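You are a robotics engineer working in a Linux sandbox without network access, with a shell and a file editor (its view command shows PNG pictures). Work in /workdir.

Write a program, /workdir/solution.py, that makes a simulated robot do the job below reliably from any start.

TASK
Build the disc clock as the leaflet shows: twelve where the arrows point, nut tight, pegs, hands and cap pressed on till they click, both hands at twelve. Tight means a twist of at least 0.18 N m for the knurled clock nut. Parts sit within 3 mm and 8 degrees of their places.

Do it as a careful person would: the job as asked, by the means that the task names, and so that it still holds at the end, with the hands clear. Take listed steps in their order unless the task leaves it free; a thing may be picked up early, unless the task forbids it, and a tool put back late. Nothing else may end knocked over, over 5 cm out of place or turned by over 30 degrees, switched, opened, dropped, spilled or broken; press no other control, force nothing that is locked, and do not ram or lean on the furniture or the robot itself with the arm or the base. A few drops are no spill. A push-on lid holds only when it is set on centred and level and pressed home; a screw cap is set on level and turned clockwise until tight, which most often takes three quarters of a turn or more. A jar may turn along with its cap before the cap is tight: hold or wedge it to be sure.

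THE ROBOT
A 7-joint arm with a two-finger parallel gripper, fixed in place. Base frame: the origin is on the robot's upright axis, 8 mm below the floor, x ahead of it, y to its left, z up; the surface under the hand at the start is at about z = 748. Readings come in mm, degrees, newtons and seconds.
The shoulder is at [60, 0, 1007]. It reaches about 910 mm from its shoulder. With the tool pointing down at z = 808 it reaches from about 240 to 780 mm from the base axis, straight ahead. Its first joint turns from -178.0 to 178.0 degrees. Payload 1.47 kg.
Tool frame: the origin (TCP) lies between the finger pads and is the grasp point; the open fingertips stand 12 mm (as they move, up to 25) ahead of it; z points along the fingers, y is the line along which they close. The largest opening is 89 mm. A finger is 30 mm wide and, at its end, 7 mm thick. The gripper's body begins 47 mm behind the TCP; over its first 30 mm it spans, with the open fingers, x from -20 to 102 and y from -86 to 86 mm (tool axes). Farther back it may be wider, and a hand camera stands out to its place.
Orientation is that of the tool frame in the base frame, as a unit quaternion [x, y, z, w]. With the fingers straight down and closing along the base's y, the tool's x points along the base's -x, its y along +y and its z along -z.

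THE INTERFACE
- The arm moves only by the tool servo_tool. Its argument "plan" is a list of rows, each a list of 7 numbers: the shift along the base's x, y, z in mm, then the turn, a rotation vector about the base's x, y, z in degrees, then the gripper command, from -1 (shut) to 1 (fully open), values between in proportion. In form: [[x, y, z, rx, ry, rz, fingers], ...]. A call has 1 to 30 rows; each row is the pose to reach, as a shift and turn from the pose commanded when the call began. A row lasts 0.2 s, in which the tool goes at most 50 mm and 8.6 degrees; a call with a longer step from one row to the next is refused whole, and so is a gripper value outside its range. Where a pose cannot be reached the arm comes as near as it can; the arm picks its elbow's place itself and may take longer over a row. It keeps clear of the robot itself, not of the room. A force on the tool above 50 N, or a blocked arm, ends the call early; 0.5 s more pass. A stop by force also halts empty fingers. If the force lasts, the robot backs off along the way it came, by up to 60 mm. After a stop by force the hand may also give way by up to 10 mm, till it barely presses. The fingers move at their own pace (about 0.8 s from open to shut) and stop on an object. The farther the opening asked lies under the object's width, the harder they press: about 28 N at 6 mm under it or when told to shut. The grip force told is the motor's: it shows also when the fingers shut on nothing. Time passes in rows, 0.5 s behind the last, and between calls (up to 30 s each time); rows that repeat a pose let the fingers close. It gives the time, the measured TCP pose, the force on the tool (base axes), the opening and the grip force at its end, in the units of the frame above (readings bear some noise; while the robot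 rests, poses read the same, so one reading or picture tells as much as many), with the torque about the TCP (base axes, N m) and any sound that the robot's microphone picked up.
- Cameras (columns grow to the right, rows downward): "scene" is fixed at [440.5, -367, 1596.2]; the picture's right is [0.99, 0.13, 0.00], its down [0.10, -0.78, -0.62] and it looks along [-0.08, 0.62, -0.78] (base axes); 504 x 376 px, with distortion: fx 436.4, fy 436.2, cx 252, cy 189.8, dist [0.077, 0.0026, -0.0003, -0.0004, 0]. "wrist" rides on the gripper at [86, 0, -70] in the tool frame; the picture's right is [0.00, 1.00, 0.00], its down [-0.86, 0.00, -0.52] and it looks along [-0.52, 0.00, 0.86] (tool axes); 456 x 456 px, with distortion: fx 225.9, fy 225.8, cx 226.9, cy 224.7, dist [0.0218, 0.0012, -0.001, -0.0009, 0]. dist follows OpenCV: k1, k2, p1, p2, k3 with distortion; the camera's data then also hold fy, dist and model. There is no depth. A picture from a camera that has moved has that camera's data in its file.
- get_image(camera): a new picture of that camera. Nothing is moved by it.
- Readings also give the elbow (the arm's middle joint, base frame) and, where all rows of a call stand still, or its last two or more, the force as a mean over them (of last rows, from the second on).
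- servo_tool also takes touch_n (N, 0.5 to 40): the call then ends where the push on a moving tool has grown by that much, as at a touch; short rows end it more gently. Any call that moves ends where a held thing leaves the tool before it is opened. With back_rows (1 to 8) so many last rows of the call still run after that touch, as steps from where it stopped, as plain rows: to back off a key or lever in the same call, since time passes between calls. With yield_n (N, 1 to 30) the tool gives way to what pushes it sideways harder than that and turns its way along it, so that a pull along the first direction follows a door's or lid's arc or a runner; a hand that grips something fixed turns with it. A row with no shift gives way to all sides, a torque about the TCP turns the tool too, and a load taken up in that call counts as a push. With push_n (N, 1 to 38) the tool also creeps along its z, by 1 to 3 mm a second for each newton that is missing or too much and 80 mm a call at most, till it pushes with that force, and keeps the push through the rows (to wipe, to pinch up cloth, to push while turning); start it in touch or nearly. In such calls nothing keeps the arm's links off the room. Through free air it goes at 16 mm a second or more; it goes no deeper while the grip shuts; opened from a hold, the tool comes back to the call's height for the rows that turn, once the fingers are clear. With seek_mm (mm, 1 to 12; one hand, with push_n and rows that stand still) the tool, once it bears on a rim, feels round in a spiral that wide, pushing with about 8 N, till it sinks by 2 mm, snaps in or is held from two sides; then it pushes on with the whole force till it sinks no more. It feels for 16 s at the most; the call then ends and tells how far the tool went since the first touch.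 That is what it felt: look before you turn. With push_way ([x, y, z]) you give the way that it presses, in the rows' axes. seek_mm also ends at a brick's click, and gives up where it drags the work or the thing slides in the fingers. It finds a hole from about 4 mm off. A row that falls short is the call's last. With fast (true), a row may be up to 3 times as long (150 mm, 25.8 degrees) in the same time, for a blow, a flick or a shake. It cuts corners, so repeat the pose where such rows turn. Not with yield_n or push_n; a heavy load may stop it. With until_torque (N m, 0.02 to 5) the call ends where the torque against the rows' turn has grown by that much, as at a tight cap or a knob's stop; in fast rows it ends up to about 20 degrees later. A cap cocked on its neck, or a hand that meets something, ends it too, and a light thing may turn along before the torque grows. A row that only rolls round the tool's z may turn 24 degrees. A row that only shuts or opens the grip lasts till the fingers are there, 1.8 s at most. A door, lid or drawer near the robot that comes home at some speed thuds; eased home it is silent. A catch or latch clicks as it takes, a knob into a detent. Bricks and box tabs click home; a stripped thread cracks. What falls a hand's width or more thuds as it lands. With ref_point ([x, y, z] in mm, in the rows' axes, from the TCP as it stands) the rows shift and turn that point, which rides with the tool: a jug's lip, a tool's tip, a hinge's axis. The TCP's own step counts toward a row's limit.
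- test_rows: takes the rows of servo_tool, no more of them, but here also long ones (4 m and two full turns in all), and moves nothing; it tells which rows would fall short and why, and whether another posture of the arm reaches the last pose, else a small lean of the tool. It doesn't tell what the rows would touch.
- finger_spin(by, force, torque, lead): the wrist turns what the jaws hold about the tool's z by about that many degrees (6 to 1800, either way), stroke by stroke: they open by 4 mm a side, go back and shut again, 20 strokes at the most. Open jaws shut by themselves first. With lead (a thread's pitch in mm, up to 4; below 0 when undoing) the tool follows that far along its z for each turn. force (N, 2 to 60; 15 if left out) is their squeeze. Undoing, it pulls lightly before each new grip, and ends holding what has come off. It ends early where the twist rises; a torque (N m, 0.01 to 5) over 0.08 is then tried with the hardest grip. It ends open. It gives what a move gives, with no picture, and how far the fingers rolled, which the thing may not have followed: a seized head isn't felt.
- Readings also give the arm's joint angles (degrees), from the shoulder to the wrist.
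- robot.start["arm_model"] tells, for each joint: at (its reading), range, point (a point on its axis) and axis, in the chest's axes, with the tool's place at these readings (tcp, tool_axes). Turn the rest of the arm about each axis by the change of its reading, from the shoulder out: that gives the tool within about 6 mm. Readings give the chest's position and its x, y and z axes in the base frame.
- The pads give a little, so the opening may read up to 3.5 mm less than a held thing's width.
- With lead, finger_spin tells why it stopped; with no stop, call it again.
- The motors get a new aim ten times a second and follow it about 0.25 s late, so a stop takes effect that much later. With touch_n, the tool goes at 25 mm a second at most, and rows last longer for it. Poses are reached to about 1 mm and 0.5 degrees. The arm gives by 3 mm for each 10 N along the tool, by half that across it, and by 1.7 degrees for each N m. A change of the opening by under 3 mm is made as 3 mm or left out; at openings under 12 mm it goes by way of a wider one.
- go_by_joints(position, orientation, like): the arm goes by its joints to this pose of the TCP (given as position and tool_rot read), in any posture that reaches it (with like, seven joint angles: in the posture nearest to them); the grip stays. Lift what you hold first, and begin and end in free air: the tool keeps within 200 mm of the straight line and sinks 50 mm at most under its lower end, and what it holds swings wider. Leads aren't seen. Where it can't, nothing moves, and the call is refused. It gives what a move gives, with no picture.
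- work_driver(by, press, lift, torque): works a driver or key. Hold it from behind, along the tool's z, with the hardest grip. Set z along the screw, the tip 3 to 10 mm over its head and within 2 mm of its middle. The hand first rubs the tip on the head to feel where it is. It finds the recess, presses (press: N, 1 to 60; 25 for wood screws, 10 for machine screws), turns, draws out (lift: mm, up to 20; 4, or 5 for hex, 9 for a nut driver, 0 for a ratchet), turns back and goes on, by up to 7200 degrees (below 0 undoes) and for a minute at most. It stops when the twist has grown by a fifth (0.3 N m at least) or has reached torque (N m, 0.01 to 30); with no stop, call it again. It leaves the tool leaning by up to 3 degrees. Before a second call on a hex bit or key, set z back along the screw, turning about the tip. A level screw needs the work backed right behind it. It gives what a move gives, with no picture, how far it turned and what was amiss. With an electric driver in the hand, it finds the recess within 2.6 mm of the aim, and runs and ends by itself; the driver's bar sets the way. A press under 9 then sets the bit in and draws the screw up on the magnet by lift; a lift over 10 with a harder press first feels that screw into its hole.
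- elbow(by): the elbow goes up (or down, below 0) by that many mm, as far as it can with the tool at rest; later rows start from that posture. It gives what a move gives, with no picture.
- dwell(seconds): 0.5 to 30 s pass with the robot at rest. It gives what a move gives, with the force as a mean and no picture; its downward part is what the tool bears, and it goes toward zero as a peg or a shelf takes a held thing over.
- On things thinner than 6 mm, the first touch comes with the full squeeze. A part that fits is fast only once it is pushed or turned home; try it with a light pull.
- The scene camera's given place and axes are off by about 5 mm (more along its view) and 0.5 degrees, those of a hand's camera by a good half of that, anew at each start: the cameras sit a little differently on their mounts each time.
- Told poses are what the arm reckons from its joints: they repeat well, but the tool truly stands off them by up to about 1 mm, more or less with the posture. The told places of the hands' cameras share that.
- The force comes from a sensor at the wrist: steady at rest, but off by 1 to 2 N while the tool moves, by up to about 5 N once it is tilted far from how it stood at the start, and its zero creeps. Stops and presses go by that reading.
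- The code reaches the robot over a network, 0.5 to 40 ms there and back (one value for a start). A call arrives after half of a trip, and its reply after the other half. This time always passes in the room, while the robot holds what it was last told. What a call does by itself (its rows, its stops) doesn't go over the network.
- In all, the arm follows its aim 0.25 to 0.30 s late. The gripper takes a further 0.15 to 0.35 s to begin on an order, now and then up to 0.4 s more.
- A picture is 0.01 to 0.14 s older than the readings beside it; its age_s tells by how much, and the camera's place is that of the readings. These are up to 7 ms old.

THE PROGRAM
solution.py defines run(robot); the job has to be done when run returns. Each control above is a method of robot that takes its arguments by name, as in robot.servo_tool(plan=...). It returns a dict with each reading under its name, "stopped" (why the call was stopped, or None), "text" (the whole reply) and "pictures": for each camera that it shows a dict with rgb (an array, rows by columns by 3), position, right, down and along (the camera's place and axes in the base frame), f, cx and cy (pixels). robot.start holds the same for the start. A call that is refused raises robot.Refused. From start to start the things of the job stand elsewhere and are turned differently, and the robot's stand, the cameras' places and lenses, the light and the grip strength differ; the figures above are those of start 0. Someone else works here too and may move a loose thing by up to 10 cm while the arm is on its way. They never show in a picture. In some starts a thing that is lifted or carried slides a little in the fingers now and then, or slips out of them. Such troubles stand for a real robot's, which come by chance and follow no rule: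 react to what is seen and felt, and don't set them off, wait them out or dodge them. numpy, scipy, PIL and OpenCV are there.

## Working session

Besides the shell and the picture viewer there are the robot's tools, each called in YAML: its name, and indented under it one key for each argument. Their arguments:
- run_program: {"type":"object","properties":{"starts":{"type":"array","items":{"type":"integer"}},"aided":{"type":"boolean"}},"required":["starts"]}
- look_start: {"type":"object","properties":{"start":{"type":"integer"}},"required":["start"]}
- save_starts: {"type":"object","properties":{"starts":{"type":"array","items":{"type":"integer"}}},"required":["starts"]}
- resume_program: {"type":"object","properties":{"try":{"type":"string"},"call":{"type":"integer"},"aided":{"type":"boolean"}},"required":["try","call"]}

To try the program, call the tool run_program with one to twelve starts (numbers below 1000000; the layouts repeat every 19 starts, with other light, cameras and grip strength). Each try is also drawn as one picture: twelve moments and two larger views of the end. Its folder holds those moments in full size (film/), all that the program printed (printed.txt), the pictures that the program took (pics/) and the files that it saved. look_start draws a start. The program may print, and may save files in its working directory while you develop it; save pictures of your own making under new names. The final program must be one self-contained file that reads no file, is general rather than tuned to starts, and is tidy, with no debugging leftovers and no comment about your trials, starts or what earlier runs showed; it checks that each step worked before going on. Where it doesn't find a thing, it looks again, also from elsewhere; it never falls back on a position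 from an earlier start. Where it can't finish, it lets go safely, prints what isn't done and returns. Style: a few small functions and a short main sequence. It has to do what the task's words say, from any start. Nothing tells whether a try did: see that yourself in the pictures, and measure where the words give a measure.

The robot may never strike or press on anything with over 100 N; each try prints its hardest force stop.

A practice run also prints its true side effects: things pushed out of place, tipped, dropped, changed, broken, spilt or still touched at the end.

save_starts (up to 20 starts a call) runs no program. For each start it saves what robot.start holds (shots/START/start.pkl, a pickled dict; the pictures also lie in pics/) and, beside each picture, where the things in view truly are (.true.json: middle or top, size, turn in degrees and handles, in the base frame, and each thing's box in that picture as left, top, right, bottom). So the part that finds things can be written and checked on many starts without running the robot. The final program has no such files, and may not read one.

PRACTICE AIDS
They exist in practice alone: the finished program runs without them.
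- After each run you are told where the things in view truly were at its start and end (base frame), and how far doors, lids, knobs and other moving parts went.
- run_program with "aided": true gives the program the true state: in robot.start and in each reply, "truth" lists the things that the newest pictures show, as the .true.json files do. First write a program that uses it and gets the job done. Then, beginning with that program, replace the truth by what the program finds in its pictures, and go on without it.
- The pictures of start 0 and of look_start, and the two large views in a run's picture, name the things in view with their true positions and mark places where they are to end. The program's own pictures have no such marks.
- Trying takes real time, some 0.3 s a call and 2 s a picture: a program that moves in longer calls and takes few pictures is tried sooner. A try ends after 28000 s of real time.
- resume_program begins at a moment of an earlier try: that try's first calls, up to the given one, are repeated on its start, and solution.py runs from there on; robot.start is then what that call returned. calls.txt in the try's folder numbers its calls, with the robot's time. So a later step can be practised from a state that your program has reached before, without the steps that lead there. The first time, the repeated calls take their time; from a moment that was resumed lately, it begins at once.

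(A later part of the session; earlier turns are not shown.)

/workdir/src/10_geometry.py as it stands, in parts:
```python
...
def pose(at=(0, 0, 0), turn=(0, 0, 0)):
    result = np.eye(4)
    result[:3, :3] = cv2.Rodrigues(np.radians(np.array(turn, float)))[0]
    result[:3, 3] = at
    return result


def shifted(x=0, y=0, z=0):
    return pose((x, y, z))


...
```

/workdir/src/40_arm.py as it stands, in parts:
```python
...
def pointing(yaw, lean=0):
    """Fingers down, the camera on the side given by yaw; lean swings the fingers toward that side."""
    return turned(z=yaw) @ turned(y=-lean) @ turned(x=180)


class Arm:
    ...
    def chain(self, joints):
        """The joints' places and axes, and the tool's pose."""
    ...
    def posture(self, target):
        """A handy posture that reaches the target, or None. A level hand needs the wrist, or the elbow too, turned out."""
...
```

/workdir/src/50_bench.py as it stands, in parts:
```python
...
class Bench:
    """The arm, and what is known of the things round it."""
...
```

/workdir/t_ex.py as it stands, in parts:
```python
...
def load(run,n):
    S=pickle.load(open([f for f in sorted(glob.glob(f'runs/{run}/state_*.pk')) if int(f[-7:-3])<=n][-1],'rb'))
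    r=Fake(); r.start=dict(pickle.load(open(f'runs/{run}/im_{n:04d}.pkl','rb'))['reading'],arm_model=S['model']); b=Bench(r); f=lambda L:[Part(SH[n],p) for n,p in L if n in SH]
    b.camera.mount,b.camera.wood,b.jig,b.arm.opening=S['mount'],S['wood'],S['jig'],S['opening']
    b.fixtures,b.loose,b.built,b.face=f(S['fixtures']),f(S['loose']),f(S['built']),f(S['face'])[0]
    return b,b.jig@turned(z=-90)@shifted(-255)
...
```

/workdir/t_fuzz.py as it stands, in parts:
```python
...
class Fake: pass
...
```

run_program:
  starts: [38,40,41,42,44,45,46,48,49,52,54,56]
  aided: true

```text
start 38: the program ran to its end; ended at 3 s after 2 calls; force stops 0; side effects: none; picture: runs/029_start38/film.png
truly, at the start (base frame, mm): clock face middle [201.0, 506.0, 777.0], turned -47.0 degrees; brown centre disc middle [584.0, 269.0, 762.0], turned -47.0 degrees; small brown peg middle [289.0, 213.0, 752.0], turned -179.0 degrees; small brown peg middle [408.0, 55.0, 752.0], turned -122.0 degrees; small brown peg middle [469.0, 38.0, 760.0], turned -47.0 degrees; small brown peg middle [662.0, -16.0, 752.0], turned -26.0 degrees; small brown peg middle [378.0, 131.0, 752.0], turned 135.0 degrees; small brown peg middle [471.0, 109.0, 760.0], turned -47.0 degrees; small brown peg middle [506.0, 72.0, 760.0], turned -47.0 degrees; small brown peg middle [659.0, 44.0, 752.0], turned 107.0 degrees; large red peg middle [474.0, 179.0, 760.0], turned -47.0 degrees; large red peg middle [549.0, 160.0, 755.0], turned -48.0 degrees; large red peg middle [542.0, 107.0, 760.0], turned -47.0 degrees; large red peg middle [603.0, 45.0, 754.0], turned -176.0 degrees; knurled clock nut middle [538.0, 226.0, 763.0], turned -47.0 degrees; short blue hour hand middle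 [619.0, 177.0, 762.0], turned -47.0 degrees
truly, at the end (base frame, mm): clock face middle [201.0, 506.0, 777.0], turned -47.0 degrees; brown centre disc middle [584.0, 269.0, 762.0], turned -47.0 degrees; small brown peg middle [289.0, 213.0, 752.0], turned -179.0 degrees; small brown peg middle [408.0, 55.0, 752.0], turned -122.0 degrees; small brown peg middle [469.0, 38.0, 760.0], turned -47.0 degrees; small brown peg middle [662.0, -16.0, 752.0], turned -26.0 degrees; small brown peg middle [378.0, 131.0, 752.0], turned 135.0 degrees; small brown peg middle [471.0, 109.0, 760.0], turned -47.0 degrees; small brown peg middle [506.0, 72.0, 760.0], turned -47.0 degrees; small brown peg middle [659.0, 44.0, 752.0], turned 107.0 degrees; large red peg middle [474.0, 179.0, 760.0], turned -47.0 degrees; large red peg middle [549.0, 160.0, 755.0], turned -48.0 degrees; large red peg middle [542.0, 107.0, 760.0], turned -47.0 degrees; large red peg middle [603.0, 45.0, 754.0], turned -176.0 degrees; knurled clock nut middle [538.0, 226.0, 763.0], turned -47.0 degrees; short blue hour hand middle [619.0, 177.0, 762.0], turned -47.0 degrees
Stopped, as a pose is out of reach. Not mounted: centre disc, nut, red peg, red peg, red peg, red peg, brown peg, brown peg, brown peg, brown peg, brown peg, brown peg, brown peg, brown peg, hour hand, minute hand, cap.

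start 40: the program ran to its end; ended at 4 s after 2 calls; force stops 0; side effects: none; picture: runs/029_start40/film.png
truly, at the start (base frame, mm): clock face middle [407.0, 263.0, 763.0], turned -88.0 degrees; brown centre disc middle [542.0, -167.0, 748.0], turned -88.0 degrees; small brown peg middle [329.0, -127.0, 738.0], turned 136.0 degrees; small brown peg middle [302.0, -217.0, 746.0], turned -88.0 degrees; small brown peg middle [239.0, -244.0, 738.0], turned 131.0 degrees; small brown peg middle [254.0, -319.0, 738.0], turned -153.0 degrees; small brown peg middle [350.0, -165.0, 746.0], turned -88.0 degrees; small brown peg middle [352.0, -215.0, 746.0], turned -88.0 degrees; small brown peg middle [354.0, -265.0, 746.0], turned -88.0 degrees; small brown peg middle [356.0, -315.0, 746.0], turned -88.0 degrees; large red peg middle [289.0, -24.0, 740.0], turned 40.0 degrees; large red peg middle [402.0, -213.0, 746.0], turned -88.0 degrees; large red peg middle [451.0, -278.0, 740.0], turned 53.0 degrees; large red peg middle [406.0, -313.0, 746.0], turned -88.0 degrees; knurled clock nut middle [476.0, -179.0, 748.0], turned -89.0 degrees; short blue hour hand middle [508.0, -259.0, 748.0], turned -88.0 degrees
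truly, at the end (base frame, mm): clock face middle [407.0, 263.0, 763.0], turned -88.0 degrees; brown centre disc middle [542.0, -167.0, 748.0], turned -88.0 degrees; small brown peg middle [329.0, -127.0, 738.0], turned 136.0 degrees; small brown peg middle [302.0, -217.0, 746.0], turned -88.0 degrees; small brown peg middle [239.0, -244.0, 738.0], turned 131.0 degrees; small brown peg middle [254.0, -319.0, 738.0], turned -153.0 degrees; small brown peg middle [350.0, -165.0, 746.0], turned -88.0 degrees; small brown peg middle [352.0, -215.0, 746.0], turned -88.0 degrees; small brown peg middle [354.0, -265.0, 746.0], turned -88.0 degrees; small brown peg middle [356.0, -315.0, 746.0], turned -88.0 degrees; large red peg middle [289.0, -24.0, 740.0], turned 40.0 degrees; large red peg middle [402.0, -213.0, 746.0], turned -88.0 degrees; large red peg middle [451.0, -278.0, 740.0], turned 53.0 degrees; large red peg middle [406.0, -313.0, 746.0], turned -88.0 degrees; knurled clock nut middle [476.0, -179.0, 748.0], turned -89.0 degrees; short blue hour hand middle [508.0, -259.0, 748.0], turned -88.0 degrees
Stopped, as a pose is out of reach. Not mounted: centre disc, nut, red peg, red peg, red peg, red peg, brown peg, brown peg, brown peg, brown peg, brown peg, brown peg, brown peg, brown peg, hour hand, minute hand, cap.

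start 41: the program ran to its end; ended at 4 s after 2 calls; force stops 0; side effects: none; picture: runs/029_start41/film.png
truly, at the start (base frame, mm): clock face middle [295.0, 503.0, 777.0], turned -39.0 degrees; brown centre disc middle [705.0, 317.0, 762.0], turned -39.0 degrees; small brown peg middle [409.0, 254.0, 752.0], turned -95.0 degrees; small brown peg middle [471.0, 139.0, 752.0], turned -162.0 degrees; small brown peg middle [621.0, 73.0, 759.0], turned -39.0 degrees; small brown peg middle [703.0, 17.0, 752.0], turned 28.0 degrees; small brown peg middle [440.0, 218.0, 752.0], turned -124.0 degrees; small brown peg middle [614.0, 143.0, 759.0], turned -39.0 degrees; small brown peg middle [653.0, 111.0, 759.0], turned -39.0 degrees; small brown peg middle [691.0, 79.0, 759.0], turned -39.0 degrees; large red peg middle [634.0, 243.0, 755.0], turned -42.0 degrees; large red peg middle [646.0, 182.0, 759.0], turned -39.0 degrees; large red peg middle [684.0, 150.0, 759.0], turned -39.0 degrees; large red peg middle [723.0, 118.0, 759.0], turned -39.0 degrees; knurled clock nut middle [665.0, 268.0, 763.0], turned -39.0 degrees; short blue hour hand middle [759.0, 237.0, 762.0], turned -45.0 degrees
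truly, at the end (base frame, mm): clock face middle [295.0, 503.0, 777.0], turned -39.0 degrees; brown centre disc middle [705.0, 317.0, 762.0], turned -39.0 degrees; small brown peg middle [409.0, 254.0, 752.0], turned -95.0 degrees; small brown peg middle [471.0, 139.0, 752.0], turned -162.0 degrees; small brown peg middle [621.0, 73.0, 759.0], turned -39.0 degrees; small brown peg middle [703.0, 17.0, 752.0], turned 28.0 degrees; small brown peg middle [440.0, 218.0, 752.0], turned -124.0 degrees; small brown peg middle [614.0, 143.0, 759.0], turned -39.0 degrees; small brown peg middle [653.0, 111.0, 759.0], turned -39.0 degrees; small brown peg middle [691.0, 79.0, 759.0], turned -39.0 degrees; large red peg middle [634.0, 243.0, 755.0], turned -42.0 degrees; large red peg middle [646.0, 182.0, 759.0], turned -39.0 degrees; large red peg middle [684.0, 150.0, 759.0], turned -39.0 degrees; large red peg middle [723.0, 118.0, 759.0], turned -39.0 degrees; knurled clock nut middle [665.0, 268.0, 763.0], turned -39.0 degrees; short blue hour hand middle [759.0, 237.0, 762.0], turned -45.0 degrees
Stopped, as a pose is out of reach. Not mounted: centre disc, nut, red peg, red peg, red peg, red peg, brown peg, brown peg, brown peg, brown peg, brown peg, brown peg, brown peg, brown peg, hour hand, minute hand, cap.

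start 42: the program ran to its end; ended at 4 s after 2 calls; force stops 0; side effects: none; picture: runs/029_start42/film.png
truly, at the start (base frame, mm): clock face middle [394.0, 253.0, 763.0], turned -89.0 degrees; brown centre disc middle [518.0, -184.0, 748.0], turned -90.0 degrees; small brown peg middle [260.0, -2.0, 738.0], turned -128.0 degrees; small brown peg middle [274.0, -223.0, 746.0], turned -89.0 degrees; small brown peg middle [240.0, -261.0, 738.0], turned 120.0 degrees; small brown peg middle [281.0, -383.0, 738.0], turned -176.0 degrees; small brown peg middle [361.0, -123.0, 738.0], turned -169.0 degrees; small brown peg middle [324.0, -222.0, 746.0], turned -89.0 degrees; small brown peg middle [325.0, -272.0, 746.0], turned -89.0 degrees; small brown peg middle [376.0, -425.0, 738.0], turned -125.0 degrees; large red peg middle [412.0, -110.0, 740.0], turned 108.0 degrees; large red peg middle [374.0, -222.0, 746.0], turned -89.0 degrees; large red peg middle [375.0, -272.0, 746.0], turned -89.0 degrees; large red peg middle [415.0, -405.0, 740.0], turned 24.0 degrees; knurled clock nut middle [451.0, -186.0, 749.0], turned -79.0 degrees; short blue hour hand middle [493.0, -275.0, 748.0], turned -100.0 degrees
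truly, at the end (base frame, mm): clock face middle [394.0, 253.0, 763.0], turned -89.0 degrees; brown centre disc middle [518.0, -184.0, 748.0], turned -90.0 degrees; small brown peg middle [260.0, -2.0, 738.0], turned -128.0 degrees; small brown peg middle [274.0, -223.0, 746.0], turned -89.0 degrees; small brown peg middle [240.0, -261.0, 738.0], turned 120.0 degrees; small brown peg middle [281.0, -383.0, 738.0], turned -176.0 degrees; small brown peg middle [361.0, -123.0, 738.0], turned -169.0 degrees; small brown peg middle [324.0, -222.0, 746.0], turned -89.0 degrees; small brown peg middle [325.0, -272.0, 746.0], turned -89.0 degrees; small brown peg middle [376.0, -425.0, 738.0], turned -125.0 degrees; large red peg middle [412.0, -110.0, 740.0], turned 108.0 degrees; large red peg middle [374.0, -222.0, 746.0], turned -89.0 degrees; large red peg middle [375.0, -272.0, 746.0], turned -89.0 degrees; large red peg middle [415.0, -405.0, 740.0], turned 24.0 degrees; knurled clock nut middle [451.0, -186.0, 749.0], turned -79.0 degrees; short blue hour hand middle [493.0, -275.0, 748.0], turned -100.0 degrees
Stopped, as a pose is out of reach. Not mounted: centre disc, nut, red peg, red peg, red peg, red peg, brown peg, brown peg, brown peg, brown peg, brown peg, brown peg, brown peg, brown peg, hour hand, minute hand, cap.

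start 44: the program ran to its end; ended at 3 s after 2 calls; force stops 0; side effects: none; picture: runs/029_start44/film.png
truly, at the start (base frame, mm): clock face middle [121.0, 515.0, 772.0], turned -39.0 degrees; brown centre disc middle [533.0, 334.0, 757.0], turned -39.0 degrees; small brown peg middle [327.0, 183.0, 747.0], turned -85.0 degrees; small brown peg middle [393.0, 88.0, 747.0], turned -94.0 degrees; small brown peg middle [430.0, 56.0, 747.0], turned -159.0 degrees; small brown peg middle [506.0, 26.0, 747.0], turned -42.0 degrees; small brown peg middle [251.0, 232.0, 747.0], turned 101.0 degrees; small brown peg middle [444.0, 159.0, 755.0], turned -39.0 degrees; small brown peg middle [483.0, 128.0, 755.0], turned -39.0 degrees; small brown peg middle [573.0, 96.0, 747.0], turned -173.0 degrees; large red peg middle [422.0, 294.0, 749.0], turned 110.0 degrees; large red peg middle [475.0, 198.0, 755.0], turned -39.0 degrees; large red peg middle [528.0, 209.0, 749.0], turned -32.0 degrees; large red peg middle [633.0, 120.0, 749.0], turned -3.0 degrees; knurled clock nut middle [494.0, 285.0, 758.0], turned -39.0 degrees; short blue hour hand middle [587.0, 238.0, 752.0], turned -42.0 degrees
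truly, at the end (base frame, mm): clock face middle [121.0, 515.0, 772.0], turned -39.0 degrees; brown centre disc middle [533.0, 334.0, 757.0], turned -39.0 degrees; small brown peg middle [327.0, 183.0, 747.0], turned -85.0 degrees; small brown peg middle [393.0, 88.0, 747.0], turned -94.0 degrees; small brown peg middle [430.0, 56.0, 747.0], turned -159.0 degrees; small brown peg middle [506.0, 26.0, 747.0], turned -42.0 degrees; small brown peg middle [251.0, 232.0, 747.0], turned 101.0 degrees; small brown peg middle [444.0, 159.0, 755.0], turned -39.0 degrees; small brown peg middle [483.0, 128.0, 755.0], turned -39.0 degrees; small brown peg middle [573.0, 96.0, 747.0], turned -173.0 degrees; large red peg middle [422.0, 294.0, 749.0], turned 110.0 degrees; large red peg middle [475.0, 198.0, 755.0], turned -39.0 degrees; large red peg middle [528.0, 209.0, 749.0], turned -32.0 degrees; large red peg middle [633.0, 120.0, 749.0], turned -3.0 degrees; knurled clock nut middle [494.0, 285.0, 758.0], turned -39.0 degrees; short blue hour hand middle [587.0, 238.0, 752.0], turned -42.0 degrees
Stopped, as a pose is out of reach. Not mounted: centre disc, nut, red peg, red peg, red peg, red peg, brown peg, brown peg, brown peg, brown peg, brown peg, brown peg, brown peg, brown peg, hour hand, minute hand, cap.

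start 45: the program ran to its end; ended at 4 s after 2 calls; force stops 0; side effects: none; picture: runs/029_start45/film.png
truly, at the start (base frame, mm): clock face middle [217.0, 533.0, 777.0], turned -43.0 degrees; brown centre disc middle [609.0, 327.0, 761.0], turned -41.0 degrees; small brown peg middle [367.0, 221.0, 751.0], turned -11.0 degrees; small brown peg middle [457.0, 86.0, 751.0], turned -59.0 degrees; small brown peg middle [515.0, 83.0, 759.0], turned -43.0 degrees; small brown peg middle [656.0, 22.0, 751.0], turned -97.0 degrees; small brown peg middle [476.0, 188.0, 759.0], turned -43.0 degrees; small brown peg middle [513.0, 154.0, 759.0], turned -43.0 degrees; small brown peg middle [550.0, 120.0, 759.0], turned -43.0 degrees; small brown peg middle [718.0, 122.0, 751.0], turned -84.0 degrees; large red peg middle [539.0, 244.0, 753.0], turned -90.0 degrees; large red peg middle [547.0, 190.0, 759.0], turned -43.0 degrees; large red peg middle [624.0, 175.0, 753.0], turned -140.0 degrees; large red peg middle [665.0, 149.0, 757.0], turned -150.0 degrees; knurled clock nut middle [572.0, 275.0, 762.0], turned -43.0 degrees; short blue hour hand middle [655.0, 232.0, 762.0], turned -43.0 degrees
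truly, at the end (base frame, mm): clock face middle [217.0, 533.0, 777.0], turned -43.0 degrees; brown centre disc middle [609.0, 327.0, 761.0], turned -41.0 degrees; small brown peg middle [367.0, 221.0, 751.0], turned -11.0 degrees; small brown peg middle [457.0, 86.0, 751.0], turned -59.0 degrees; small brown peg middle [515.0, 83.0, 759.0], turned -43.0 degrees; small brown peg middle [656.0, 22.0, 751.0], turned -97.0 degrees; small brown peg middle [476.0, 188.0, 759.0], turned -43.0 degrees; small brown peg middle [513.0, 154.0, 759.0], turned -43.0 degrees; small brown peg middle [550.0, 120.0, 759.0], turned -43.0 degrees; small brown peg middle [718.0, 122.0, 751.0], turned -84.0 degrees; large red peg middle [539.0, 244.0, 753.0], turned -90.0 degrees; large red peg middle [547.0, 190.0, 759.0], turned -43.0 degrees; large red peg middle [624.0, 175.0, 753.0], turned -140.0 degrees; large red peg middle [665.0, 149.0, 757.0], turned -150.0 degrees; knurled clock nut middle [572.0, 275.0, 762.0], turned -43.0 degrees; short blue hour hand middle [655.0, 232.0, 762.0], turned -43.0 degrees
Stopped, as a pose is out of reach. Not mounted: centre disc, nut, red peg, red peg, red peg, red peg, brown peg, brown peg, brown peg, brown peg, brown peg, brown peg, brown peg, brown peg, hour hand, minute hand, cap.

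start 46: the program ran to its end; ended at 4 s after 2 calls; force stops 0; side effects: none; picture: runs/029_start46/film.png
truly, at the start (base frame, mm): clock face middle [202.0, 519.0, 779.0], turned -44.0 degrees; brown centre disc middle [597.0, 303.0, 763.0], turned -44.0 degrees; small brown peg middle [378.0, 155.0, 753.0], turned -110.0 degrees; small brown peg middle [458.0, 101.0, 761.0], turned -44.0 degrees; small brown peg middle [431.0, 41.0, 753.0], turned -145.0 degrees; small brown peg middle [603.0, -14.0, 753.0], turned -66.0 degrees; small brown peg middle [328.0, 190.0, 753.0], turned 137.0 degrees; small brown peg middle [493.0, 137.0, 761.0], turned -44.0 degrees; small brown peg middle [529.0, 102.0, 761.0], turned -44.0 degrees; small brown peg middle [605.0, 56.0, 753.0], turned 93.0 degrees; large red peg middle [426.0, 248.0, 755.0], turned 180.0 degrees; large red peg middle [528.0, 173.0, 761.0], turned -44.0 degrees; large red peg middle [592.0, 160.0, 755.0], turned -16.0 degrees; large red peg middle [672.0, 93.0, 755.0], turned -178.0 degrees; knurled clock nut middle [553.0, 258.0, 764.0], turned -44.0 degrees; short blue hour hand middle [645.0, 207.0, 759.0], turned -46.0 degrees
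truly, at the end (base frame, mm): clock face middle [202.0, 519.0, 779.0], turned -44.0 degrees; brown centre disc middle [597.0, 303.0, 763.0], turned -44.0 degrees; small brown peg middle [378.0, 155.0, 753.0], turned -110.0 degrees; small brown peg middle [458.0, 101.0, 761.0], turned -44.0 degrees; small brown peg middle [431.0, 41.0, 753.0], turned -145.0 degrees; small brown peg middle [603.0, -14.0, 753.0], turned -66.0 degrees; small brown peg middle [328.0, 190.0, 753.0], turned 137.0 degrees; small brown peg middle [493.0, 137.0, 761.0], turned -44.0 degrees; small brown peg middle [529.0, 102.0, 761.0], turned -44.0 degrees; small brown peg middle [605.0, 56.0, 753.0], turned 93.0 degrees; large red peg middle [426.0, 248.0, 755.0], turned 180.0 degrees; large red peg middle [528.0, 173.0, 761.0], turned -44.0 degrees; large red peg middle [592.0, 160.0, 755.0], turned -16.0 degrees; large red peg middle [672.0, 93.0, 755.0], turned -178.0 degrees; knurled clock nut middle [553.0, 258.0, 764.0], turned -44.0 degrees; short blue hour hand middle [645.0, 207.0, 759.0], turned -46.0 degrees
Stopped, as a pose is out of reach. Not mounted: centre disc, nut, red peg, red peg, red peg, red peg, brown peg, brown peg, brown peg, brown peg, brown peg, brown peg, brown peg, brown peg, hour hand, minute hand, cap.

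start 48: the program ran to its end; ended at 4 s after 2 calls; force stops 0; side effects: none; picture: runs/029_start48/film.png
truly, at the start (base frame, mm): clock face middle [438.0, 202.0, 765.0], turned -85.0 degrees; brown centre disc middle [588.0, -228.0, 750.0], turned -90.0 degrees; small brown peg middle [330.0, -89.0, 740.0], turned 150.0 degrees; small brown peg middle [294.0, -143.0, 740.0], turned -152.0 degrees; small brown peg middle [290.0, -281.0, 740.0], turned 10.0 degrees; small brown peg middle [330.0, -458.0, 740.0], turned -44.0 degrees; small brown peg middle [398.0, -228.0, 747.0], turned -85.0 degrees; small brown peg middle [402.0, -278.0, 747.0], turned -85.0 degrees; small brown peg middle [406.0, -328.0, 747.0], turned -85.0 degrees; small brown peg middle [569.0, -430.0, 740.0], turned -23.0 degrees; large red peg middle [447.0, -224.0, 747.0], turned -85.0 degrees; large red peg middle [490.0, -264.0, 742.0], turned -40.0 degrees; large red peg middle [456.0, -323.0, 747.0], turned -85.0 degrees; large red peg middle [494.0, -366.0, 742.0], turned -109.0 degrees; knurled clock nut middle [527.0, -227.0, 751.0], turned -85.0 degrees; short blue hour hand middle [584.0, -328.0, 742.0], turned -87.0 degrees
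truly, at the end (base frame, mm): clock face middle [438.0, 202.0, 765.0], turned -85.0 degrees; brown centre disc middle [588.0, -228.0, 750.0], turned -90.0 degrees; small brown peg middle [330.0, -89.0, 740.0], turned 150.0 degrees; small brown peg middle [294.0, -143.0, 740.0], turned -152.0 degrees; small brown peg middle [290.0, -281.0, 740.0], turned 10.0 degrees; small brown peg middle [330.0, -458.0, 740.0], turned -44.0 degrees; small brown peg middle [398.0, -228.0, 747.0], turned -85.0 degrees; small brown peg middle [402.0, -278.0, 747.0], turned -85.0 degrees; small brown peg middle [406.0, -328.0, 747.0], turned -85.0 degrees; small brown peg middle [569.0, -430.0, 740.0], turned -23.0 degrees; large red peg middle [447.0, -224.0, 747.0], turned -85.0 degrees; large red peg middle [490.0, -264.0, 742.0], turned -40.0 degrees; large red peg middle [456.0, -323.0, 747.0], turned -85.0 degrees; large red peg middle [494.0, -366.0, 742.0], turned -109.0 degrees; knurled clock nut middle [527.0, -227.0, 751.0], turned -85.0 degrees; short blue hour hand middle [584.0, -328.0, 742.0], turned -87.0 degrees
Stopped, as a pose is out of reach. Not mounted: centre disc, nut, red peg, red peg, red peg, red peg, brown peg, brown peg, brown peg, brown peg, brown peg, brown peg, brown peg, brown peg, hour hand, minute hand, cap.

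start 49: the program ran to its end; ended at 4 s after 2 calls; force stops 0; side effects: none; picture: runs/029_start49/film.png
truly, at the start (base frame, mm): clock face middle [422.0, 160.0, 778.0], turned -88.0 degrees; brown centre disc middle [559.0, -274.0, 762.0], turned -85.0 degrees; small brown peg middle [279.0, -276.0, 752.0], turned 178.0 degrees; small brown peg middle [281.0, -329.0, 752.0], turned -139.0 degrees; small brown peg middle [281.0, -377.0, 752.0], turned 174.0 degrees; small brown peg middle [317.0, -419.0, 760.0], turned -88.0 degrees; small brown peg middle [456.0, -206.0, 752.0], turned 47.0 degrees; small brown peg middle [363.0, -317.0, 760.0], turned -88.0 degrees; small brown peg middle [365.0, -367.0, 760.0], turned -88.0 degrees; small brown peg middle [367.0, -417.0, 760.0], turned -88.0 degrees; large red peg middle [314.0, -125.0, 755.0], turned -34.0 degrees; large red peg middle [328.0, -217.0, 755.0], turned 71.0 degrees; large red peg middle [415.0, -366.0, 760.0], turned -88.0 degrees; large red peg middle [417.0, -416.0, 760.0], turned -88.0 degrees; knurled clock nut middle [495.0, -283.0, 762.0], turned -89.0 degrees; short blue hour hand middle [543.0, -375.0, 755.0], turned -85.0 degrees
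truly, at the end (base frame, mm): clock face middle [422.0, 160.0, 778.0], turned -88.0 degrees; brown centre disc middle [559.0, -274.0, 762.0], turned -85.0 degrees; small brown peg middle [279.0, -276.0, 752.0], turned 178.0 degrees; small brown peg middle [281.0, -329.0, 752.0], turned -139.0 degrees; small brown peg middle [281.0, -377.0, 752.0], turned 174.0 degrees; small brown peg middle [317.0, -419.0, 760.0], turned -88.0 degrees; small brown peg middle [456.0, -206.0, 752.0], turned 47.0 degrees; small brown peg middle [363.0, -317.0, 760.0], turned -88.0 degrees; small brown peg middle [365.0, -367.0, 760.0], turned -88.0 degrees; small brown peg middle [367.0, -417.0, 760.0], turned -88.0 degrees; large red peg middle [314.0, -125.0, 755.0], turned -34.0 degrees; large red peg middle [328.0, -217.0, 755.0], turned 71.0 degrees; large red peg middle [415.0, -366.0, 760.0], turned -88.0 degrees; large red peg middle [417.0, -416.0, 760.0], turned -88.0 degrees; knurled clock nut middle [495.0, -283.0, 762.0], turned -89.0 degrees; short blue hour hand middle [543.0, -375.0, 755.0], turned -85.0 degrees
Stopped, as a pose is out of reach. Not mounted: centre disc, nut, red peg, red peg, red peg, red peg, brown peg, brown peg, brown peg, brown peg, brown peg, brown peg, brown peg, brown peg, hour hand, minute hand, cap.

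start 52: the program ran to its end; ended at 4 s after 2 calls; force stops 0; side effects: none; picture: runs/029_start52/film.png
truly, at the start (base frame, mm): clock face middle [244.0, 445.0, 774.0], turned -50.0 degrees; brown centre disc middle [610.0, 187.0, 759.0], turned -44.0 degrees; small brown peg middle [389.0, 114.0, 749.0], turned 120.0 degrees; small brown peg middle [439.0, -47.0, 749.0], turned -175.0 degrees; small brown peg middle [484.0, -38.0, 756.0], turned -50.0 degrees; small brown peg middle [659.0, -115.0, 749.0], turned -114.0 degrees; small brown peg middle [455.0, 110.0, 751.0], turned 63.0 degrees; small brown peg middle [490.0, 32.0, 756.0], turned -50.0 degrees; small brown peg middle [522.0, -6.0, 756.0], turned -50.0 degrees; small brown peg middle [556.0, -90.0, 749.0], turned 102.0 degrees; large red peg middle [551.0, 240.0, 751.0], turned 127.0 degrees; large red peg middle [528.0, 64.0, 756.0], turned -50.0 degrees; large red peg middle [560.0, 26.0, 756.0], turned -50.0 degrees; large red peg middle [660.0, -30.0, 751.0], turned 32.0 degrees; knurled clock nut middle [564.0, 145.0, 760.0], turned -50.0 degrees; short blue hour hand middle [648.0, 82.0, 754.0], turned -56.0 degrees
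truly, at the end (base frame, mm): clock face middle [244.0, 445.0, 774.0], turned -50.0 degrees; brown centre disc middle [610.0, 187.0, 759.0], turned -44.0 degrees; small brown peg middle [389.0, 114.0, 749.0], turned 120.0 degrees; small brown peg middle [439.0, -47.0, 749.0], turned -175.0 degrees; small brown peg middle [484.0, -38.0, 756.0], turned -50.0 degrees; small brown peg middle [659.0, -115.0, 749.0], turned -114.0 degrees; small brown peg middle [455.0, 110.0, 751.0], turned 63.0 degrees; small brown peg middle [490.0, 32.0, 756.0], turned -50.0 degrees; small brown peg middle [522.0, -6.0, 756.0], turned -50.0 degrees; small brown peg middle [556.0, -90.0, 749.0], turned 102.0 degrees; large red peg middle [551.0, 240.0, 751.0], turned 127.0 degrees; large red peg middle [528.0, 64.0, 756.0], turned -50.0 degrees; large red peg middle [560.0, 26.0, 756.0], turned -50.0 degrees; large red peg middle [660.0, -30.0, 751.0], turned 32.0 degrees; knurled clock nut middle [564.0, 145.0, 760.0], turned -50.0 degrees; short blue hour hand middle [648.0, 82.0, 754.0], turned -56.0 degrees
Stopped, as a pose is out of reach. Not mounted: centre disc, nut, red peg, red peg, red peg, red peg, brown peg, brown peg, brown peg, brown peg, brown peg, brown peg, brown peg, brown peg, hour hand, minute hand, cap.

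start 54: the program ran to its end; ended at 4 s after 2 calls; force stops 0; side effects: none; picture: runs/029_start54/film.png
truly, at the start (base frame, mm): clock face middle [343.0, 450.0, 763.0], turned -46.0 degrees; brown centre disc middle [728.0, 217.0, 748.0], turned -46.0 degrees; small brown peg middle [525.0, 87.0, 738.0], turned -108.0 degrees; small brown peg middle [581.0, 21.0, 745.0], turned -46.0 degrees; small brown peg middle [616.0, -16.0, 745.0], turned -46.0 degrees; small brown peg middle [696.0, -147.0, 738.0], turned -150.0 degrees; small brown peg middle [583.0, 91.0, 745.0], turned -46.0 degrees; small brown peg middle [617.0, 55.0, 745.0], turned -46.0 degrees; small brown peg middle [652.0, 19.0, 745.0], turned -46.0 degrees; small brown peg middle [686.0, -17.0, 745.0], turned -46.0 degrees; large red peg middle [582.0, 173.0, 740.0], turned -125.0 degrees; large red peg middle [692.0, 116.0, 740.0], turned 169.0 degrees; large red peg middle [721.0, 83.0, 740.0], turned 171.0 degrees; large red peg middle [756.0, -32.0, 740.0], turned 146.0 degrees; knurled clock nut middle [685.0, 177.0, 749.0], turned -59.0 degrees; short blue hour hand middle [764.0, 125.0, 748.0], turned -46.0 degrees
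truly, at the end (base frame, mm): clock face middle [343.0, 450.0, 763.0], turned -46.0 degrees; brown centre disc middle [728.0, 217.0, 748.0], turned -46.0 degrees; small brown peg middle [525.0, 87.0, 738.0], turned -108.0 degrees; small brown peg middle [581.0, 21.0, 745.0], turned -46.0 degrees; small brown peg middle [616.0, -16.0, 745.0], turned -46.0 degrees; small brown peg middle [696.0, -147.0, 738.0], turned -150.0 degrees; small brown peg middle [583.0, 91.0, 745.0], turned -46.0 degrees; small brown peg middle [617.0, 55.0, 745.0], turned -46.0 degrees; small brown peg middle [652.0, 19.0, 745.0], turned -46.0 degrees; small brown peg middle [686.0, -17.0, 745.0], turned -46.0 degrees; large red peg middle [582.0, 173.0, 740.0], turned -125.0 degrees; large red peg middle [692.0, 116.0, 740.0], turned 169.0 degrees; large red peg middle [721.0, 83.0, 740.0], turned 171.0 degrees; large red peg middle [756.0, -32.0, 740.0], turned 146.0 degrees; knurled clock nut middle [685.0, 177.0, 749.0], turned -59.0 degrees; short blue hour hand middle [764.0, 125.0, 748.0], turned -46.0 degrees
Stopped, as a pose is out of reach. Not mounted: centre disc, nut, red peg, red peg, red peg, red peg, brown peg, brown peg, brown peg, brown peg, brown peg, brown peg, brown peg, brown peg, hour hand, minute hand, cap.

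start 56: the program ran to its end; ended at 4 s after 2 calls; force stops 0; side effects: none; picture: runs/029_start56/film.png
truly, at the start (base frame, mm): clock face middle [138.0, 526.0, 770.0], turned -42.0 degrees; brown centre disc middle [539.0, 322.0, 755.0], turned -44.0 degrees; small brown peg middle [302.0, 221.0, 745.0], turned -87.0 degrees; small brown peg middle [380.0, 83.0, 745.0], turned 65.0 degrees; small brown peg middle [416.0, 35.0, 745.0], turned 111.0 degrees; small brown peg middle [464.0, 0.0, 745.0], turned -101.0 degrees; small brown peg middle [345.0, 204.0, 745.0], turned -2.0 degrees; small brown peg middle [444.0, 155.0, 753.0], turned -42.0 degrees; small brown peg middle [482.0, 122.0, 753.0], turned -42.0 degrees; small brown peg middle [519.0, 89.0, 753.0], turned -42.0 degrees; large red peg middle [429.0, 273.0, 748.0], turned -149.0 degrees; large red peg middle [522.0, 203.0, 747.0], turned -60.0 degrees; large red peg middle [558.0, 164.0, 747.0], turned -48.0 degrees; large red peg middle [594.0, 145.0, 748.0], turned 139.0 degrees; knurled clock nut middle [500.0, 278.0, 756.0], turned -42.0 degrees; short blue hour hand middle [592.0, 230.0, 751.0], turned -49.0 degrees
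truly, at the end (base frame, mm): clock face middle [138.0, 526.0, 770.0], turned -42.0 degrees; brown centre disc middle [539.0, 322.0, 755.0], turned -44.0 degrees; small brown peg middle [302.0, 221.0, 745.0], turned -87.0 degrees; small brown peg middle [380.0, 83.0, 745.0], turned 65.0 degrees; small brown peg middle [416.0, 35.0, 745.0], turned 111.0 degrees; small brown peg middle [464.0, 0.0, 745.0], turned -101.0 degrees; small brown peg middle [345.0, 204.0, 745.0], turned -2.0 degrees; small brown peg middle [444.0, 155.0, 753.0], turned -42.0 degrees; small brown peg middle [482.0, 122.0, 753.0], turned -42.0 degrees; small brown peg middle [519.0, 89.0, 753.0], turned -42.0 degrees; large red peg middle [429.0, 273.0, 748.0], turned -149.0 degrees; large red peg middle [522.0, 203.0, 747.0], turned -60.0 degrees; large red peg middle [558.0, 164.0, 747.0], turned -48.0 degrees; large red peg middle [594.0, 145.0, 748.0], turned 139.0 degrees; knurled clock nut middle [500.0, 278.0, 756.0], turned -42.0 degrees; short blue hour hand middle [592.0, 230.0, 751.0], turned -49.0 degrees
Stopped, as a pose is out of reach. Not mounted: centre disc, nut, red peg, red peg, red peg, red peg, brown peg, brown peg, brown peg, brown peg, brown peg, brown peg, brown peg, brown peg, hour hand, minute hand, cap.
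```

```bash
cd /workdir; cat > /tmp/a.py <<'E'
exec(open('t_fuzz.py').read())
r=Fake(); r.start=pickle.load(open(f'shots/1/start.pkl','rb')); b=Bench(r); arm=b.arm
ELBOW_ROOM=999
for rad,h in ((360,125),(390,125),(420,125)):
  for yaw in (-37,-25,0,15,55):
    T=pose(arm.shoulder, (0, 0, yaw)) @ shifted(rad, 0, h)@ pointing(0, 25); j=arm.posture(T); print(rad,yaw,j,arm.chain(j)[0][3]-arm.shoulder)
print(arm.shoulder,arm.chain(arm.joints)[0][3],r.start['elbow'])
for n in (2,4,6):
  try: q=pickle.load(open(sorted(glob.glob('runs/025_start30/im_*.pkl'))[n//2-1],'rb'))['reading']; print(q['joint angles'],q['elbow'])
  except Exception as e: print(e)
E
python /tmp/a.py; cat /tmp/fa /tmp/fb | grep -c ^ok;  cat /tmp/fa /tmp/fb | grep -v ^ok | sed 's/the .* cannot be //'
```

```text
360 -37 [-36.98 -42.31   0.   134.47  -0.01  62.84   0.02] [-126.59   95.27  252.03]
360 -25 [-24.98 -42.31   0.   134.47  -0.01  62.84   0.02] [-143.63   66.87  252.03]
360 0 [  0.02 -42.31   0.   134.47  -0.01  62.84   0.02] [-158.43   -0.1   252.03]
360 15 [ 15.02 -42.31   0.   134.47  -0.01  62.84   0.02] [-153.01  -41.1   252.03]
360 55 [ 55.02 -42.31   0.   134.47  -0.01  62.84   0.02] [ -90.79 -129.84  252.03]
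390 -37 [-36.98 -36.24   0.   130.93  -0.01  60.31   0.02] [-104.59   78.71  267.37]
390 -25 [-24.98 -36.24   0.   130.93  -0.01  60.31   0.02] [-118.67   55.25  267.37]
390 0 [  0.02 -36.24   0.   130.93  -0.01  60.31   0.02] [-130.9    -0.08  267.37]
390 15 [ 15.02 -36.24   0.   130.93  -0.01  60.31   0.02] [-126.42  -33.96  267.37]
390 55 [ 55.02 -36.24   0.   130.93  -0.01  60.31   0.02] [ -75.01 -107.27  267.37]
420 -37 [-36.98 -30.27   0.   126.96  -0.01  58.31   0.01] [-81.8   61.56 279.53]
420 -25 [-24.98 -30.27   0.   126.96  -0.01  58.31   0.01] [-92.81  43.21 279.53]
420 0 [  0.02 -30.27   0.   126.96  -0.01  58.31   0.01] [-102.38   -0.07  279.53]
420 15 [ 15.02 -30.27   0.   126.96  -0.01  58.31   0.01] [-98.87 -26.56 279.53]
420 55 [ 55.02 -30.27   0.   126.96  -0.01  58.31   0.01] [-58.67 -83.9  279.53]
[  60.1    0.  1007.1] [ -17.57   68.84 1286.11] [-16.9, 68.9, 1286.1]
[-24.2, -42.1, -0.6, 134.2, -0.5, 63.1, 0.5] [-83.9, 64.0, 1260.1]
[14.5, -42.3, 0.4, 134.4, 0.3, 63.0, -0.4] [-93.0, -38.9, 1259.1]
[53.4, -42.2, 1.2, 134.4, 0.9, 62.9, -0.8] [-35.1, -126.0, 1259.0]
71
FAIL 1/11 step15 minute hand [536  96  10] t0 y172 taken where it lies 0s
FAIL 1/14 step14 hour hand [495 110  10] t180 y-140 sc1.78 ->[655  20   4]t180 sc1.90 ->[655 -90   4]t180 sc1.91 ->[655  20   4]t180 sc1.91 ->[655 -90   4]t180 sc1.91 ->[655  20   4]t180 set upright 2s
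FAIL 2/3 step16 cap [388  45   7] t90 y-61 sc1.11 ->[646  27   7]t90 sc1.45 ->[655 -29   7]t90 sc1.45 ->[655  31   7]t90 sc1.45 ->[655 -29   7]t90 sc1.45 ->[655  31   7]t90 set upright 9s
FAIL 2/4 step14 hour hand [556  99  10] t0 y81 taken where it lies 0s
FAIL 2/9 step16 cap [370  21   7] t90 y-48 sc1.12 ->[645  27   7]t90 sc1.45 ->[656 -30   7]t90 sc1.45 ->[656 -90   7]t90 sc1.45 ->[655 -29   7]t90 sc1.45 ->[655  31   7]t90 set upright 10s
FAIL 2/14 step14 hour hand [475  92  10] t0 y-32 taken where it lies 0s
FAIL 2/15 step15 minute hand [574  45  10] t0 y148 taken where it lies 1s
FAIL 3/1 step16 cap [306  16  53] t90 y6 sc1.40 ->[111 -95   7]t90 sc1.45 ->[  76 -109    7]t90 sc1.45 ->[ 126 -109    7]t90 sc1.45 ->[115 -69   7]t90 sc0.52 ->[172   1  62]t0 set upright 11s
FAIL 3/4 step0 centre disc [484 119   9] t0 y0 taken where it lies 2s
FAIL 3/13 step16 cap [306  11  53] t90 y63 sc1.40 ->[114 -98   7]t90 sc1.45 ->[115 -59   7]t90 sc1.41 ->[ 106 -109    7]t90 sc1.45 ->[115 -69   7]t90 sc1.43 ->[  86 -109    7]t90 set upright 11s
FAIL 10/12 step16 cap [536  43  12] t180 y75 sc0.81 ->[655 -72   7]t90 sc1.43 ->[ 113 -109    7]t90 sc1.45 ->[112  89   7]t90 sc1.43 ->[ 117 -108    7]t90 sc1.45 ->[112  89   7]t90 set upright 14s
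FAIL 10/15 step16 cap [278  48  53] t90 y39 sc0.77 ->[ 111 -108    7]t90 sc1.45 ->[112  89   7]t90 sc1.43 ->[ 117 -108    7]t90 sc1.45 ->[112  89   7]t90 sc1.43 ->[ 117 -108    7]t90 set upright 9s
FAIL 11/10 step16 cap [504  22   7] t90 y-50 sc0.19 ->[657 -83   7]t90 sc1.45 ->[655 -27   7]t90 sc1.45 ->[655 -88   7]t90 sc1.45 ->[645 -18   7]t90 sc1.45 ->[655 -88   7]t90 set upright 10s
FAIL 11/12 step16 cap [471  49  13] t90 y-149 sc0.59 ->[662 -83   7]t90 sc1.44 ->[656 -28   7]t90 sc1.45 ->[655 -88   7]t90 sc1.45 ->[645 -18   7]t90 sc1.45 ->[655 -88   7]t90 set upright 12s
FAIL 12/1 step16 cap [317  27  51] t180 y154 sc0.32 ->[122 -97   6]t90 sc1.22 ->[109  92   6]t90 sc1.36 ->[660  59   6]t90 sc1.45 ->[665   0   6]t90 sc1.45 ->[666 -61   6]t90 set upright 13s
FAIL 12/4 step4 red peg [544 -31  21] t90 y178 sc1.02 ->[211 -44  57]t0 sc1.20 ->[ 115 -100   11]t0 sc1.20 ->[115  90  11]t0 sc1.31 ->[655 -50  11]t0 sc1.36 ->[ 665 -110   11]t0 set upright 21s
```

```bash
cd /workdir; pgrep -fa t_fuzz; cut -c1-200 runs/026_start25/log.txt | tail -42; ls dev; cat dev/y1.py
```

```text
#39 go_by_joints {'like': [119.0, 41.9, 0.0, 94.3, -49.6, 84.6, 52.1]} REFUSED it found no way there; nothing moved
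same [119.   41.9   0.   94.3 -49.6  84.6  52.1] REF it found no way there; nothing moved elbow [ -53.9  205.3 1190.1] wrist [-196.   461.6  996.4] tcp [-16.1 511.8 818.1]
#40 go_by  t103 [-104.3  -88.3   88.3] F [ 0.2  0.1 -0.5] w 34.3 q [ 22 -61  57]  
nolike [119.   41.9   0.   94.3 -49.6  84.6  52.1] OK [102.5  44.3  21.6  93.1 -60.6  93.5  57. ] elbow [ -53.9  205.3 1190.1] wrist [-196.   461.6  996.4] tcp [-16.1 511.8 818.1]
#41 go_by {'like': [79.5, 14.0, 5.0, 109.9, -1.4, 56.1, -99.2]} t107 [-10.9   1.4 177.2] F [-0.   0.2  0.1] w 34.3 q [ 10  -3 -98]  
#42 go_by_joints {'like': [119.3, 37.5, 0.0, 94.7, -49.2, 87.3, 49.2]} REFUSED it found no way there; nothing moved
up40 [119.3  37.5   0.   94.7 -49.2  87.3  49.2] REF it found no way there; nothing moved elbow [ -47.7  192.  1207.4] wrist [-197.1  458.6 1034.4] tcp [-16.1 511.8 858.1]
#43 go_by_joints {'like': [119.6, 33.6, 0.0, 94.4, -49.0, 90.3, 46.2]} REFUSED it found no way there; nothing moved
up80 [119.6  33.6   0.   94.4 -49.   90.3  46.2] REF it found no way there; nothing moved elbow [ -41.8  179.2 1221.9] wrist [-198.5  455.5 1072. ] tcp [-16.  511.7 898.1]
#44 go_by_joints {'like': [120.2, 27.6, 0.0, 91.0, -49.0, 96.8, 39.4]} REFUSED it found no way there; nothing moved
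up160 [120.2  27.6   0.   91.  -49.   96.8  39.4] REF it found no way there; nothing moved elbow [ -31.8  157.5 1242.4] wrist [-201.7  449.5 1146.4] tcp [-16.1 511.8 978.1]
#45 go_by_joints {'like': [114.0, 41.9, 0.0, 94.3, -49.6, 84.6, 52.1]} REFUSED it found no way there; nothing moved
j1-5 [114.   41.9   0.   94.3 -49.6  84.6  52.1] REF it found no way there; nothing moved elbow [ -35.6  214.5 1190.1] wrist [-154.8  482.1  996.4] tcp [ 28.8 516.5 818.1]
#46 go_by {'like': [109.0, 41.9, 0.0, 94.3, -49.6, 84.6, 52.1]} t110 [-37.9 -27.2  89.2] F [-0.1  0.2 -0.4] w 34.3 q [  0 -50  52]  
j1-10 [109.   41.9   0.   94.3 -49.6  84.6  52.1] OK [108.5  41.7   0.5  94.5 -49.9  84.5  52.2] elbow [ -16.5  222.  1190.1] wrist [-111.9  499.   996.4] tcp [ 74.  517.2 818.1]
#47 go_by {'like': [79.5, 14.0, 5.0, 109.9, -1.4, 56.1, -99.2]} t114 [-10.7   1.1 177. ] F [-0.   0.4  0.1] w 34.3 q [  8  -2 -99]  
#48 go_by {'like': [99.0, 41.9, 0.0, 94.3, -49.6, 84.6, 52.1]} t118 [38.3 21.  89. ] F [ 0.1  0.3 -0.3] w 34.3 q [  0 -49  52]  
j1-20 [ 99.   41.9   0.   94.3 -49.6  84.6  52.1] OK [ 99.3  41.9  -0.4  94.2 -49.3  84.4  51.9] elbow [  23.2  231.9 1190.1] wrist [-22.7 521.3 996.4] tcp [163.5 506.9 818.1]
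#49 go_by {'like': [79.5, 14.0, 5.0, 109.9, -1.4, 56.1, -99.2]} t122 [-10.7   1.2 176.6] F [-0.1  0.1 -0.2] w 34.3 q [ 10  -3 -98]  
#50 go_by_joints {'like': [142.6, 45.9, -30.0, 96.2, -32.1, 74.1, 42.1]} REFUSED it found no way there; nothing moved
j3-30 [142.6  45.9 -30.   96.2 -32.1  74.1  42.1] REF it found no way there; nothing moved elbow [-116.5  168.  1178.2] wrist [-200.2  451.7  988.8] tcp [-16.  511.6 818. ]
#51 go_by {'like': [96.4, 46.4, 30.0, 92.7, -65.0, 97.5, 58.8]} t125 [-104.3  -88.9   89.4] F [-0.   0.4 -0.6] w 34.3 q [ 29 -64  58]  
j330 [ 96.4  46.4  30.   92.7 -65.   97.5  58.8] OK [ 97.1  45.9  29.1  93.  -64.4  96.9  58.5] elbow [   6.5  239.1 1176.1] wrist [-193.5  468.8 1001.1] tcp [-16.2 511.6 818.3]
#52 go_by {'like': [79.5, 14.0, 5.0, 109.9, -1.4, 56.1, -99.2]} t129 [-10.5   1.3 176.5] F [-0.3  0.3 -0.2] w 34.3 q [  9  -3 -98]  
#53 test_rows every row is in reach
every row is in reach
#54 go_by {'like': [99.2, 28.0, 2.5, 102.1, -25.5, 70.4, -23.6]} t132 [-49.6 -58.3 107. ] F [-0.6  0.9  0.2] w 34.3 q [  3 -26 -24]  
half [ 99.2  27.9   2.5 102.1 -25.5  70.3 -23.6] OK [ 99.1  27.8   2.6 102.3 -25.5  70.2 -23.6] elbow [  28.1  180.9 1241.3] wrist [ -37.1  486.2 1080.3] tcp [ 45.7 501.1 836.2]
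#55 go_by_joints {'like': [119.0, 41.9, 0.0, 94.3, -49.6, 84.6, 52.1]} REFUSED it found no way there; nothing moved
rest [119.   41.9   0.   94.3 -49.6  84.6  52.1] REF it found no way there; nothing moved elbow [ -53.9  205.3 1190.1] wrist [-196.   461.6  996.4] tcp [-16.1 511.8 818.1]
#56 go_by {'like': [79.5, 14.0, 5.0, 109.9, -1.4, 56.1, -99.2]} t134 [-11.    1.6 176.5] F [-0.3  0.2  0.2] w 34.3 q [  8  -2 -98]  
#57 go_by {'like': [25.0, -10.0, 0.0, 130.0, 0.0, 55.0, 0.0]} t137 [466.9 -50.4 231.8] F [-0.3  0.1  0.1] w 34.3 q [-3  0  0]  
mid [ 25. -10.   0. 130.   0.  55.   0.] OK [ 27.9  -9.8  -2.9 129.8  -0.4  55.2   0.2] elbow [  60.6    0.3 1304.7] wrist [ 364.6  142.1 1200.5] tcp [452.6 183.1 961.2]
#58 go_by {'like': [-84.5, 18.3, 30.0, 133.6, 50.8, 103.1, -150.7]} t140 [ 567.  -308.1  223.1] F [-0.2 -1.4 -1.6] w 34.3 q [  32   50 -150]  
b [ -84.5   18.3   30.   133.6   50.8  103.1 -150.7] OK [ -86.1   18.7   31.8  133.5   50.4  102.7 -150.4] elbow [  99. -132. 1271.] wrist [ 267.3 -308.  1017.9] tcp [369.3 -79.9 952.5]
#59 go_by {'like': [27.9, -9.8, -2.9, 129.8, -0.4, 55.2, 0.2]} t144 [467.  -50.1 232.1] F [-0.2  0.1  0. ] w 34.3 q [-3  0  0]  
#60 go_by {'like': [-28.3, 4.2, 13.6, 131.7, 25.2, 79.2, -75.2]} t147 [ 513.  -224.6  146. ] F [ 0.  -0.9 -0.6] w 34.3 q [ 12  25 -75]  
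half [-28.3   4.2  13.6 131.7  25.2  79.2 -75.2] OK [-26.7   4.3  11.9 131.6  25.3  79.3 -75.4] elbow [ 129.6  -23.6 1295.5] wrist [ 415.   -95.5 1103.7] tcp [379.1  18.5 874.8]
#61 go_by {'like': [-84.5, 18.3, 30.0, 133.6, 50.8, 103.1, -150.7]} t149 [ 566.7 -307.3  223.8] F [ 0.1 -1.6 -1.9] w 34.3 q [  32   51 -150]  
rest [ -84.5   18.3   30.   133.6   50.8  103.1 -150.7] OK [ -86.4   18.4   32.   133.8   50.7  102.7 -150.4] elbow [  99. -132. 1271.] wrist [ 267.3 -308.  1017.9] tcp [369.3 -79.9 952.5]
#62 go_by {'like': [27.9, -9.8, -2.9, 129.8, -0.4, 55.2, 0.2]} t152 [467.2 -49.9 231.9] F [-0.  -0.3 -0.1] w 34.3 q [-3 -1  0]  
END call 62 cpu 0 real 30
base.py
e1.py
e2.py
e3.py
hook.py
kin.py
spy.py
x0.py
x1.py
x2.py
x3.py
y1.py
y2.py
def build(b):
    a=b.arm; q0=a.joints; T0=a.pose
    def tr(name,q,like=True,back=True):
        q=np.array(q,float); P,_,T=a.chain(q); kw=dict(like=q.tolist()) if like else {}
        try:
            a.reading=R.go_by_joints(position=T[:3,3].tolist(),orientation=Rotation.from_matrix(T[:3,:3]).as_quat().tolist(),**kw); log(name,q,'OK',a.joints,'elbow',P[3],'wrist',P[5],'tcp',T[:3,3])
            if back: a.jump(T0,q0)
        except R.Refused as e: log(name,q,'REF',e,'elbow',P[3],'wrist',P[5],'tcp',T[:3,3])
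    log(a.model['range'].tolist())
    q=np.array([119.0, 41.9, 0.0, 94.3, -49.6, 84.6, 52.1]); T=a.chain(q)[2]
    tr('same',q); tr('nolike',q,False)
    for z in (40,80,160): tr(f'up{z}',a.solve(shifted(z=z)@T,q))
    for d in (5,10,20): tr(f'j1-{d}',q-[d,0,0,0,0,0,0])
    for j in (-30,30): tr(f'j3{j}',a.solve(T,q+[-j,0,j,0,0,0,0]))
    log(R.test_rows(plan=[[*step_between(T0,T),0]])['text'])
    tr('half',(q+q0)/2,back=False); tr('rest',q); a.jump(T0,q0)
    q=np.array([-84.5, 18.3, 30.0, 133.6, 50.8, 103.1, -150.7]); T=a.chain(q)[2]
    tr('mid',[25,-10,0,130,0,55,0],back=False); q0=a.joints; T0=a.pose
    tr('b',q); tr('half',(q+q0)/2,back=False); tr('rest',q)
```

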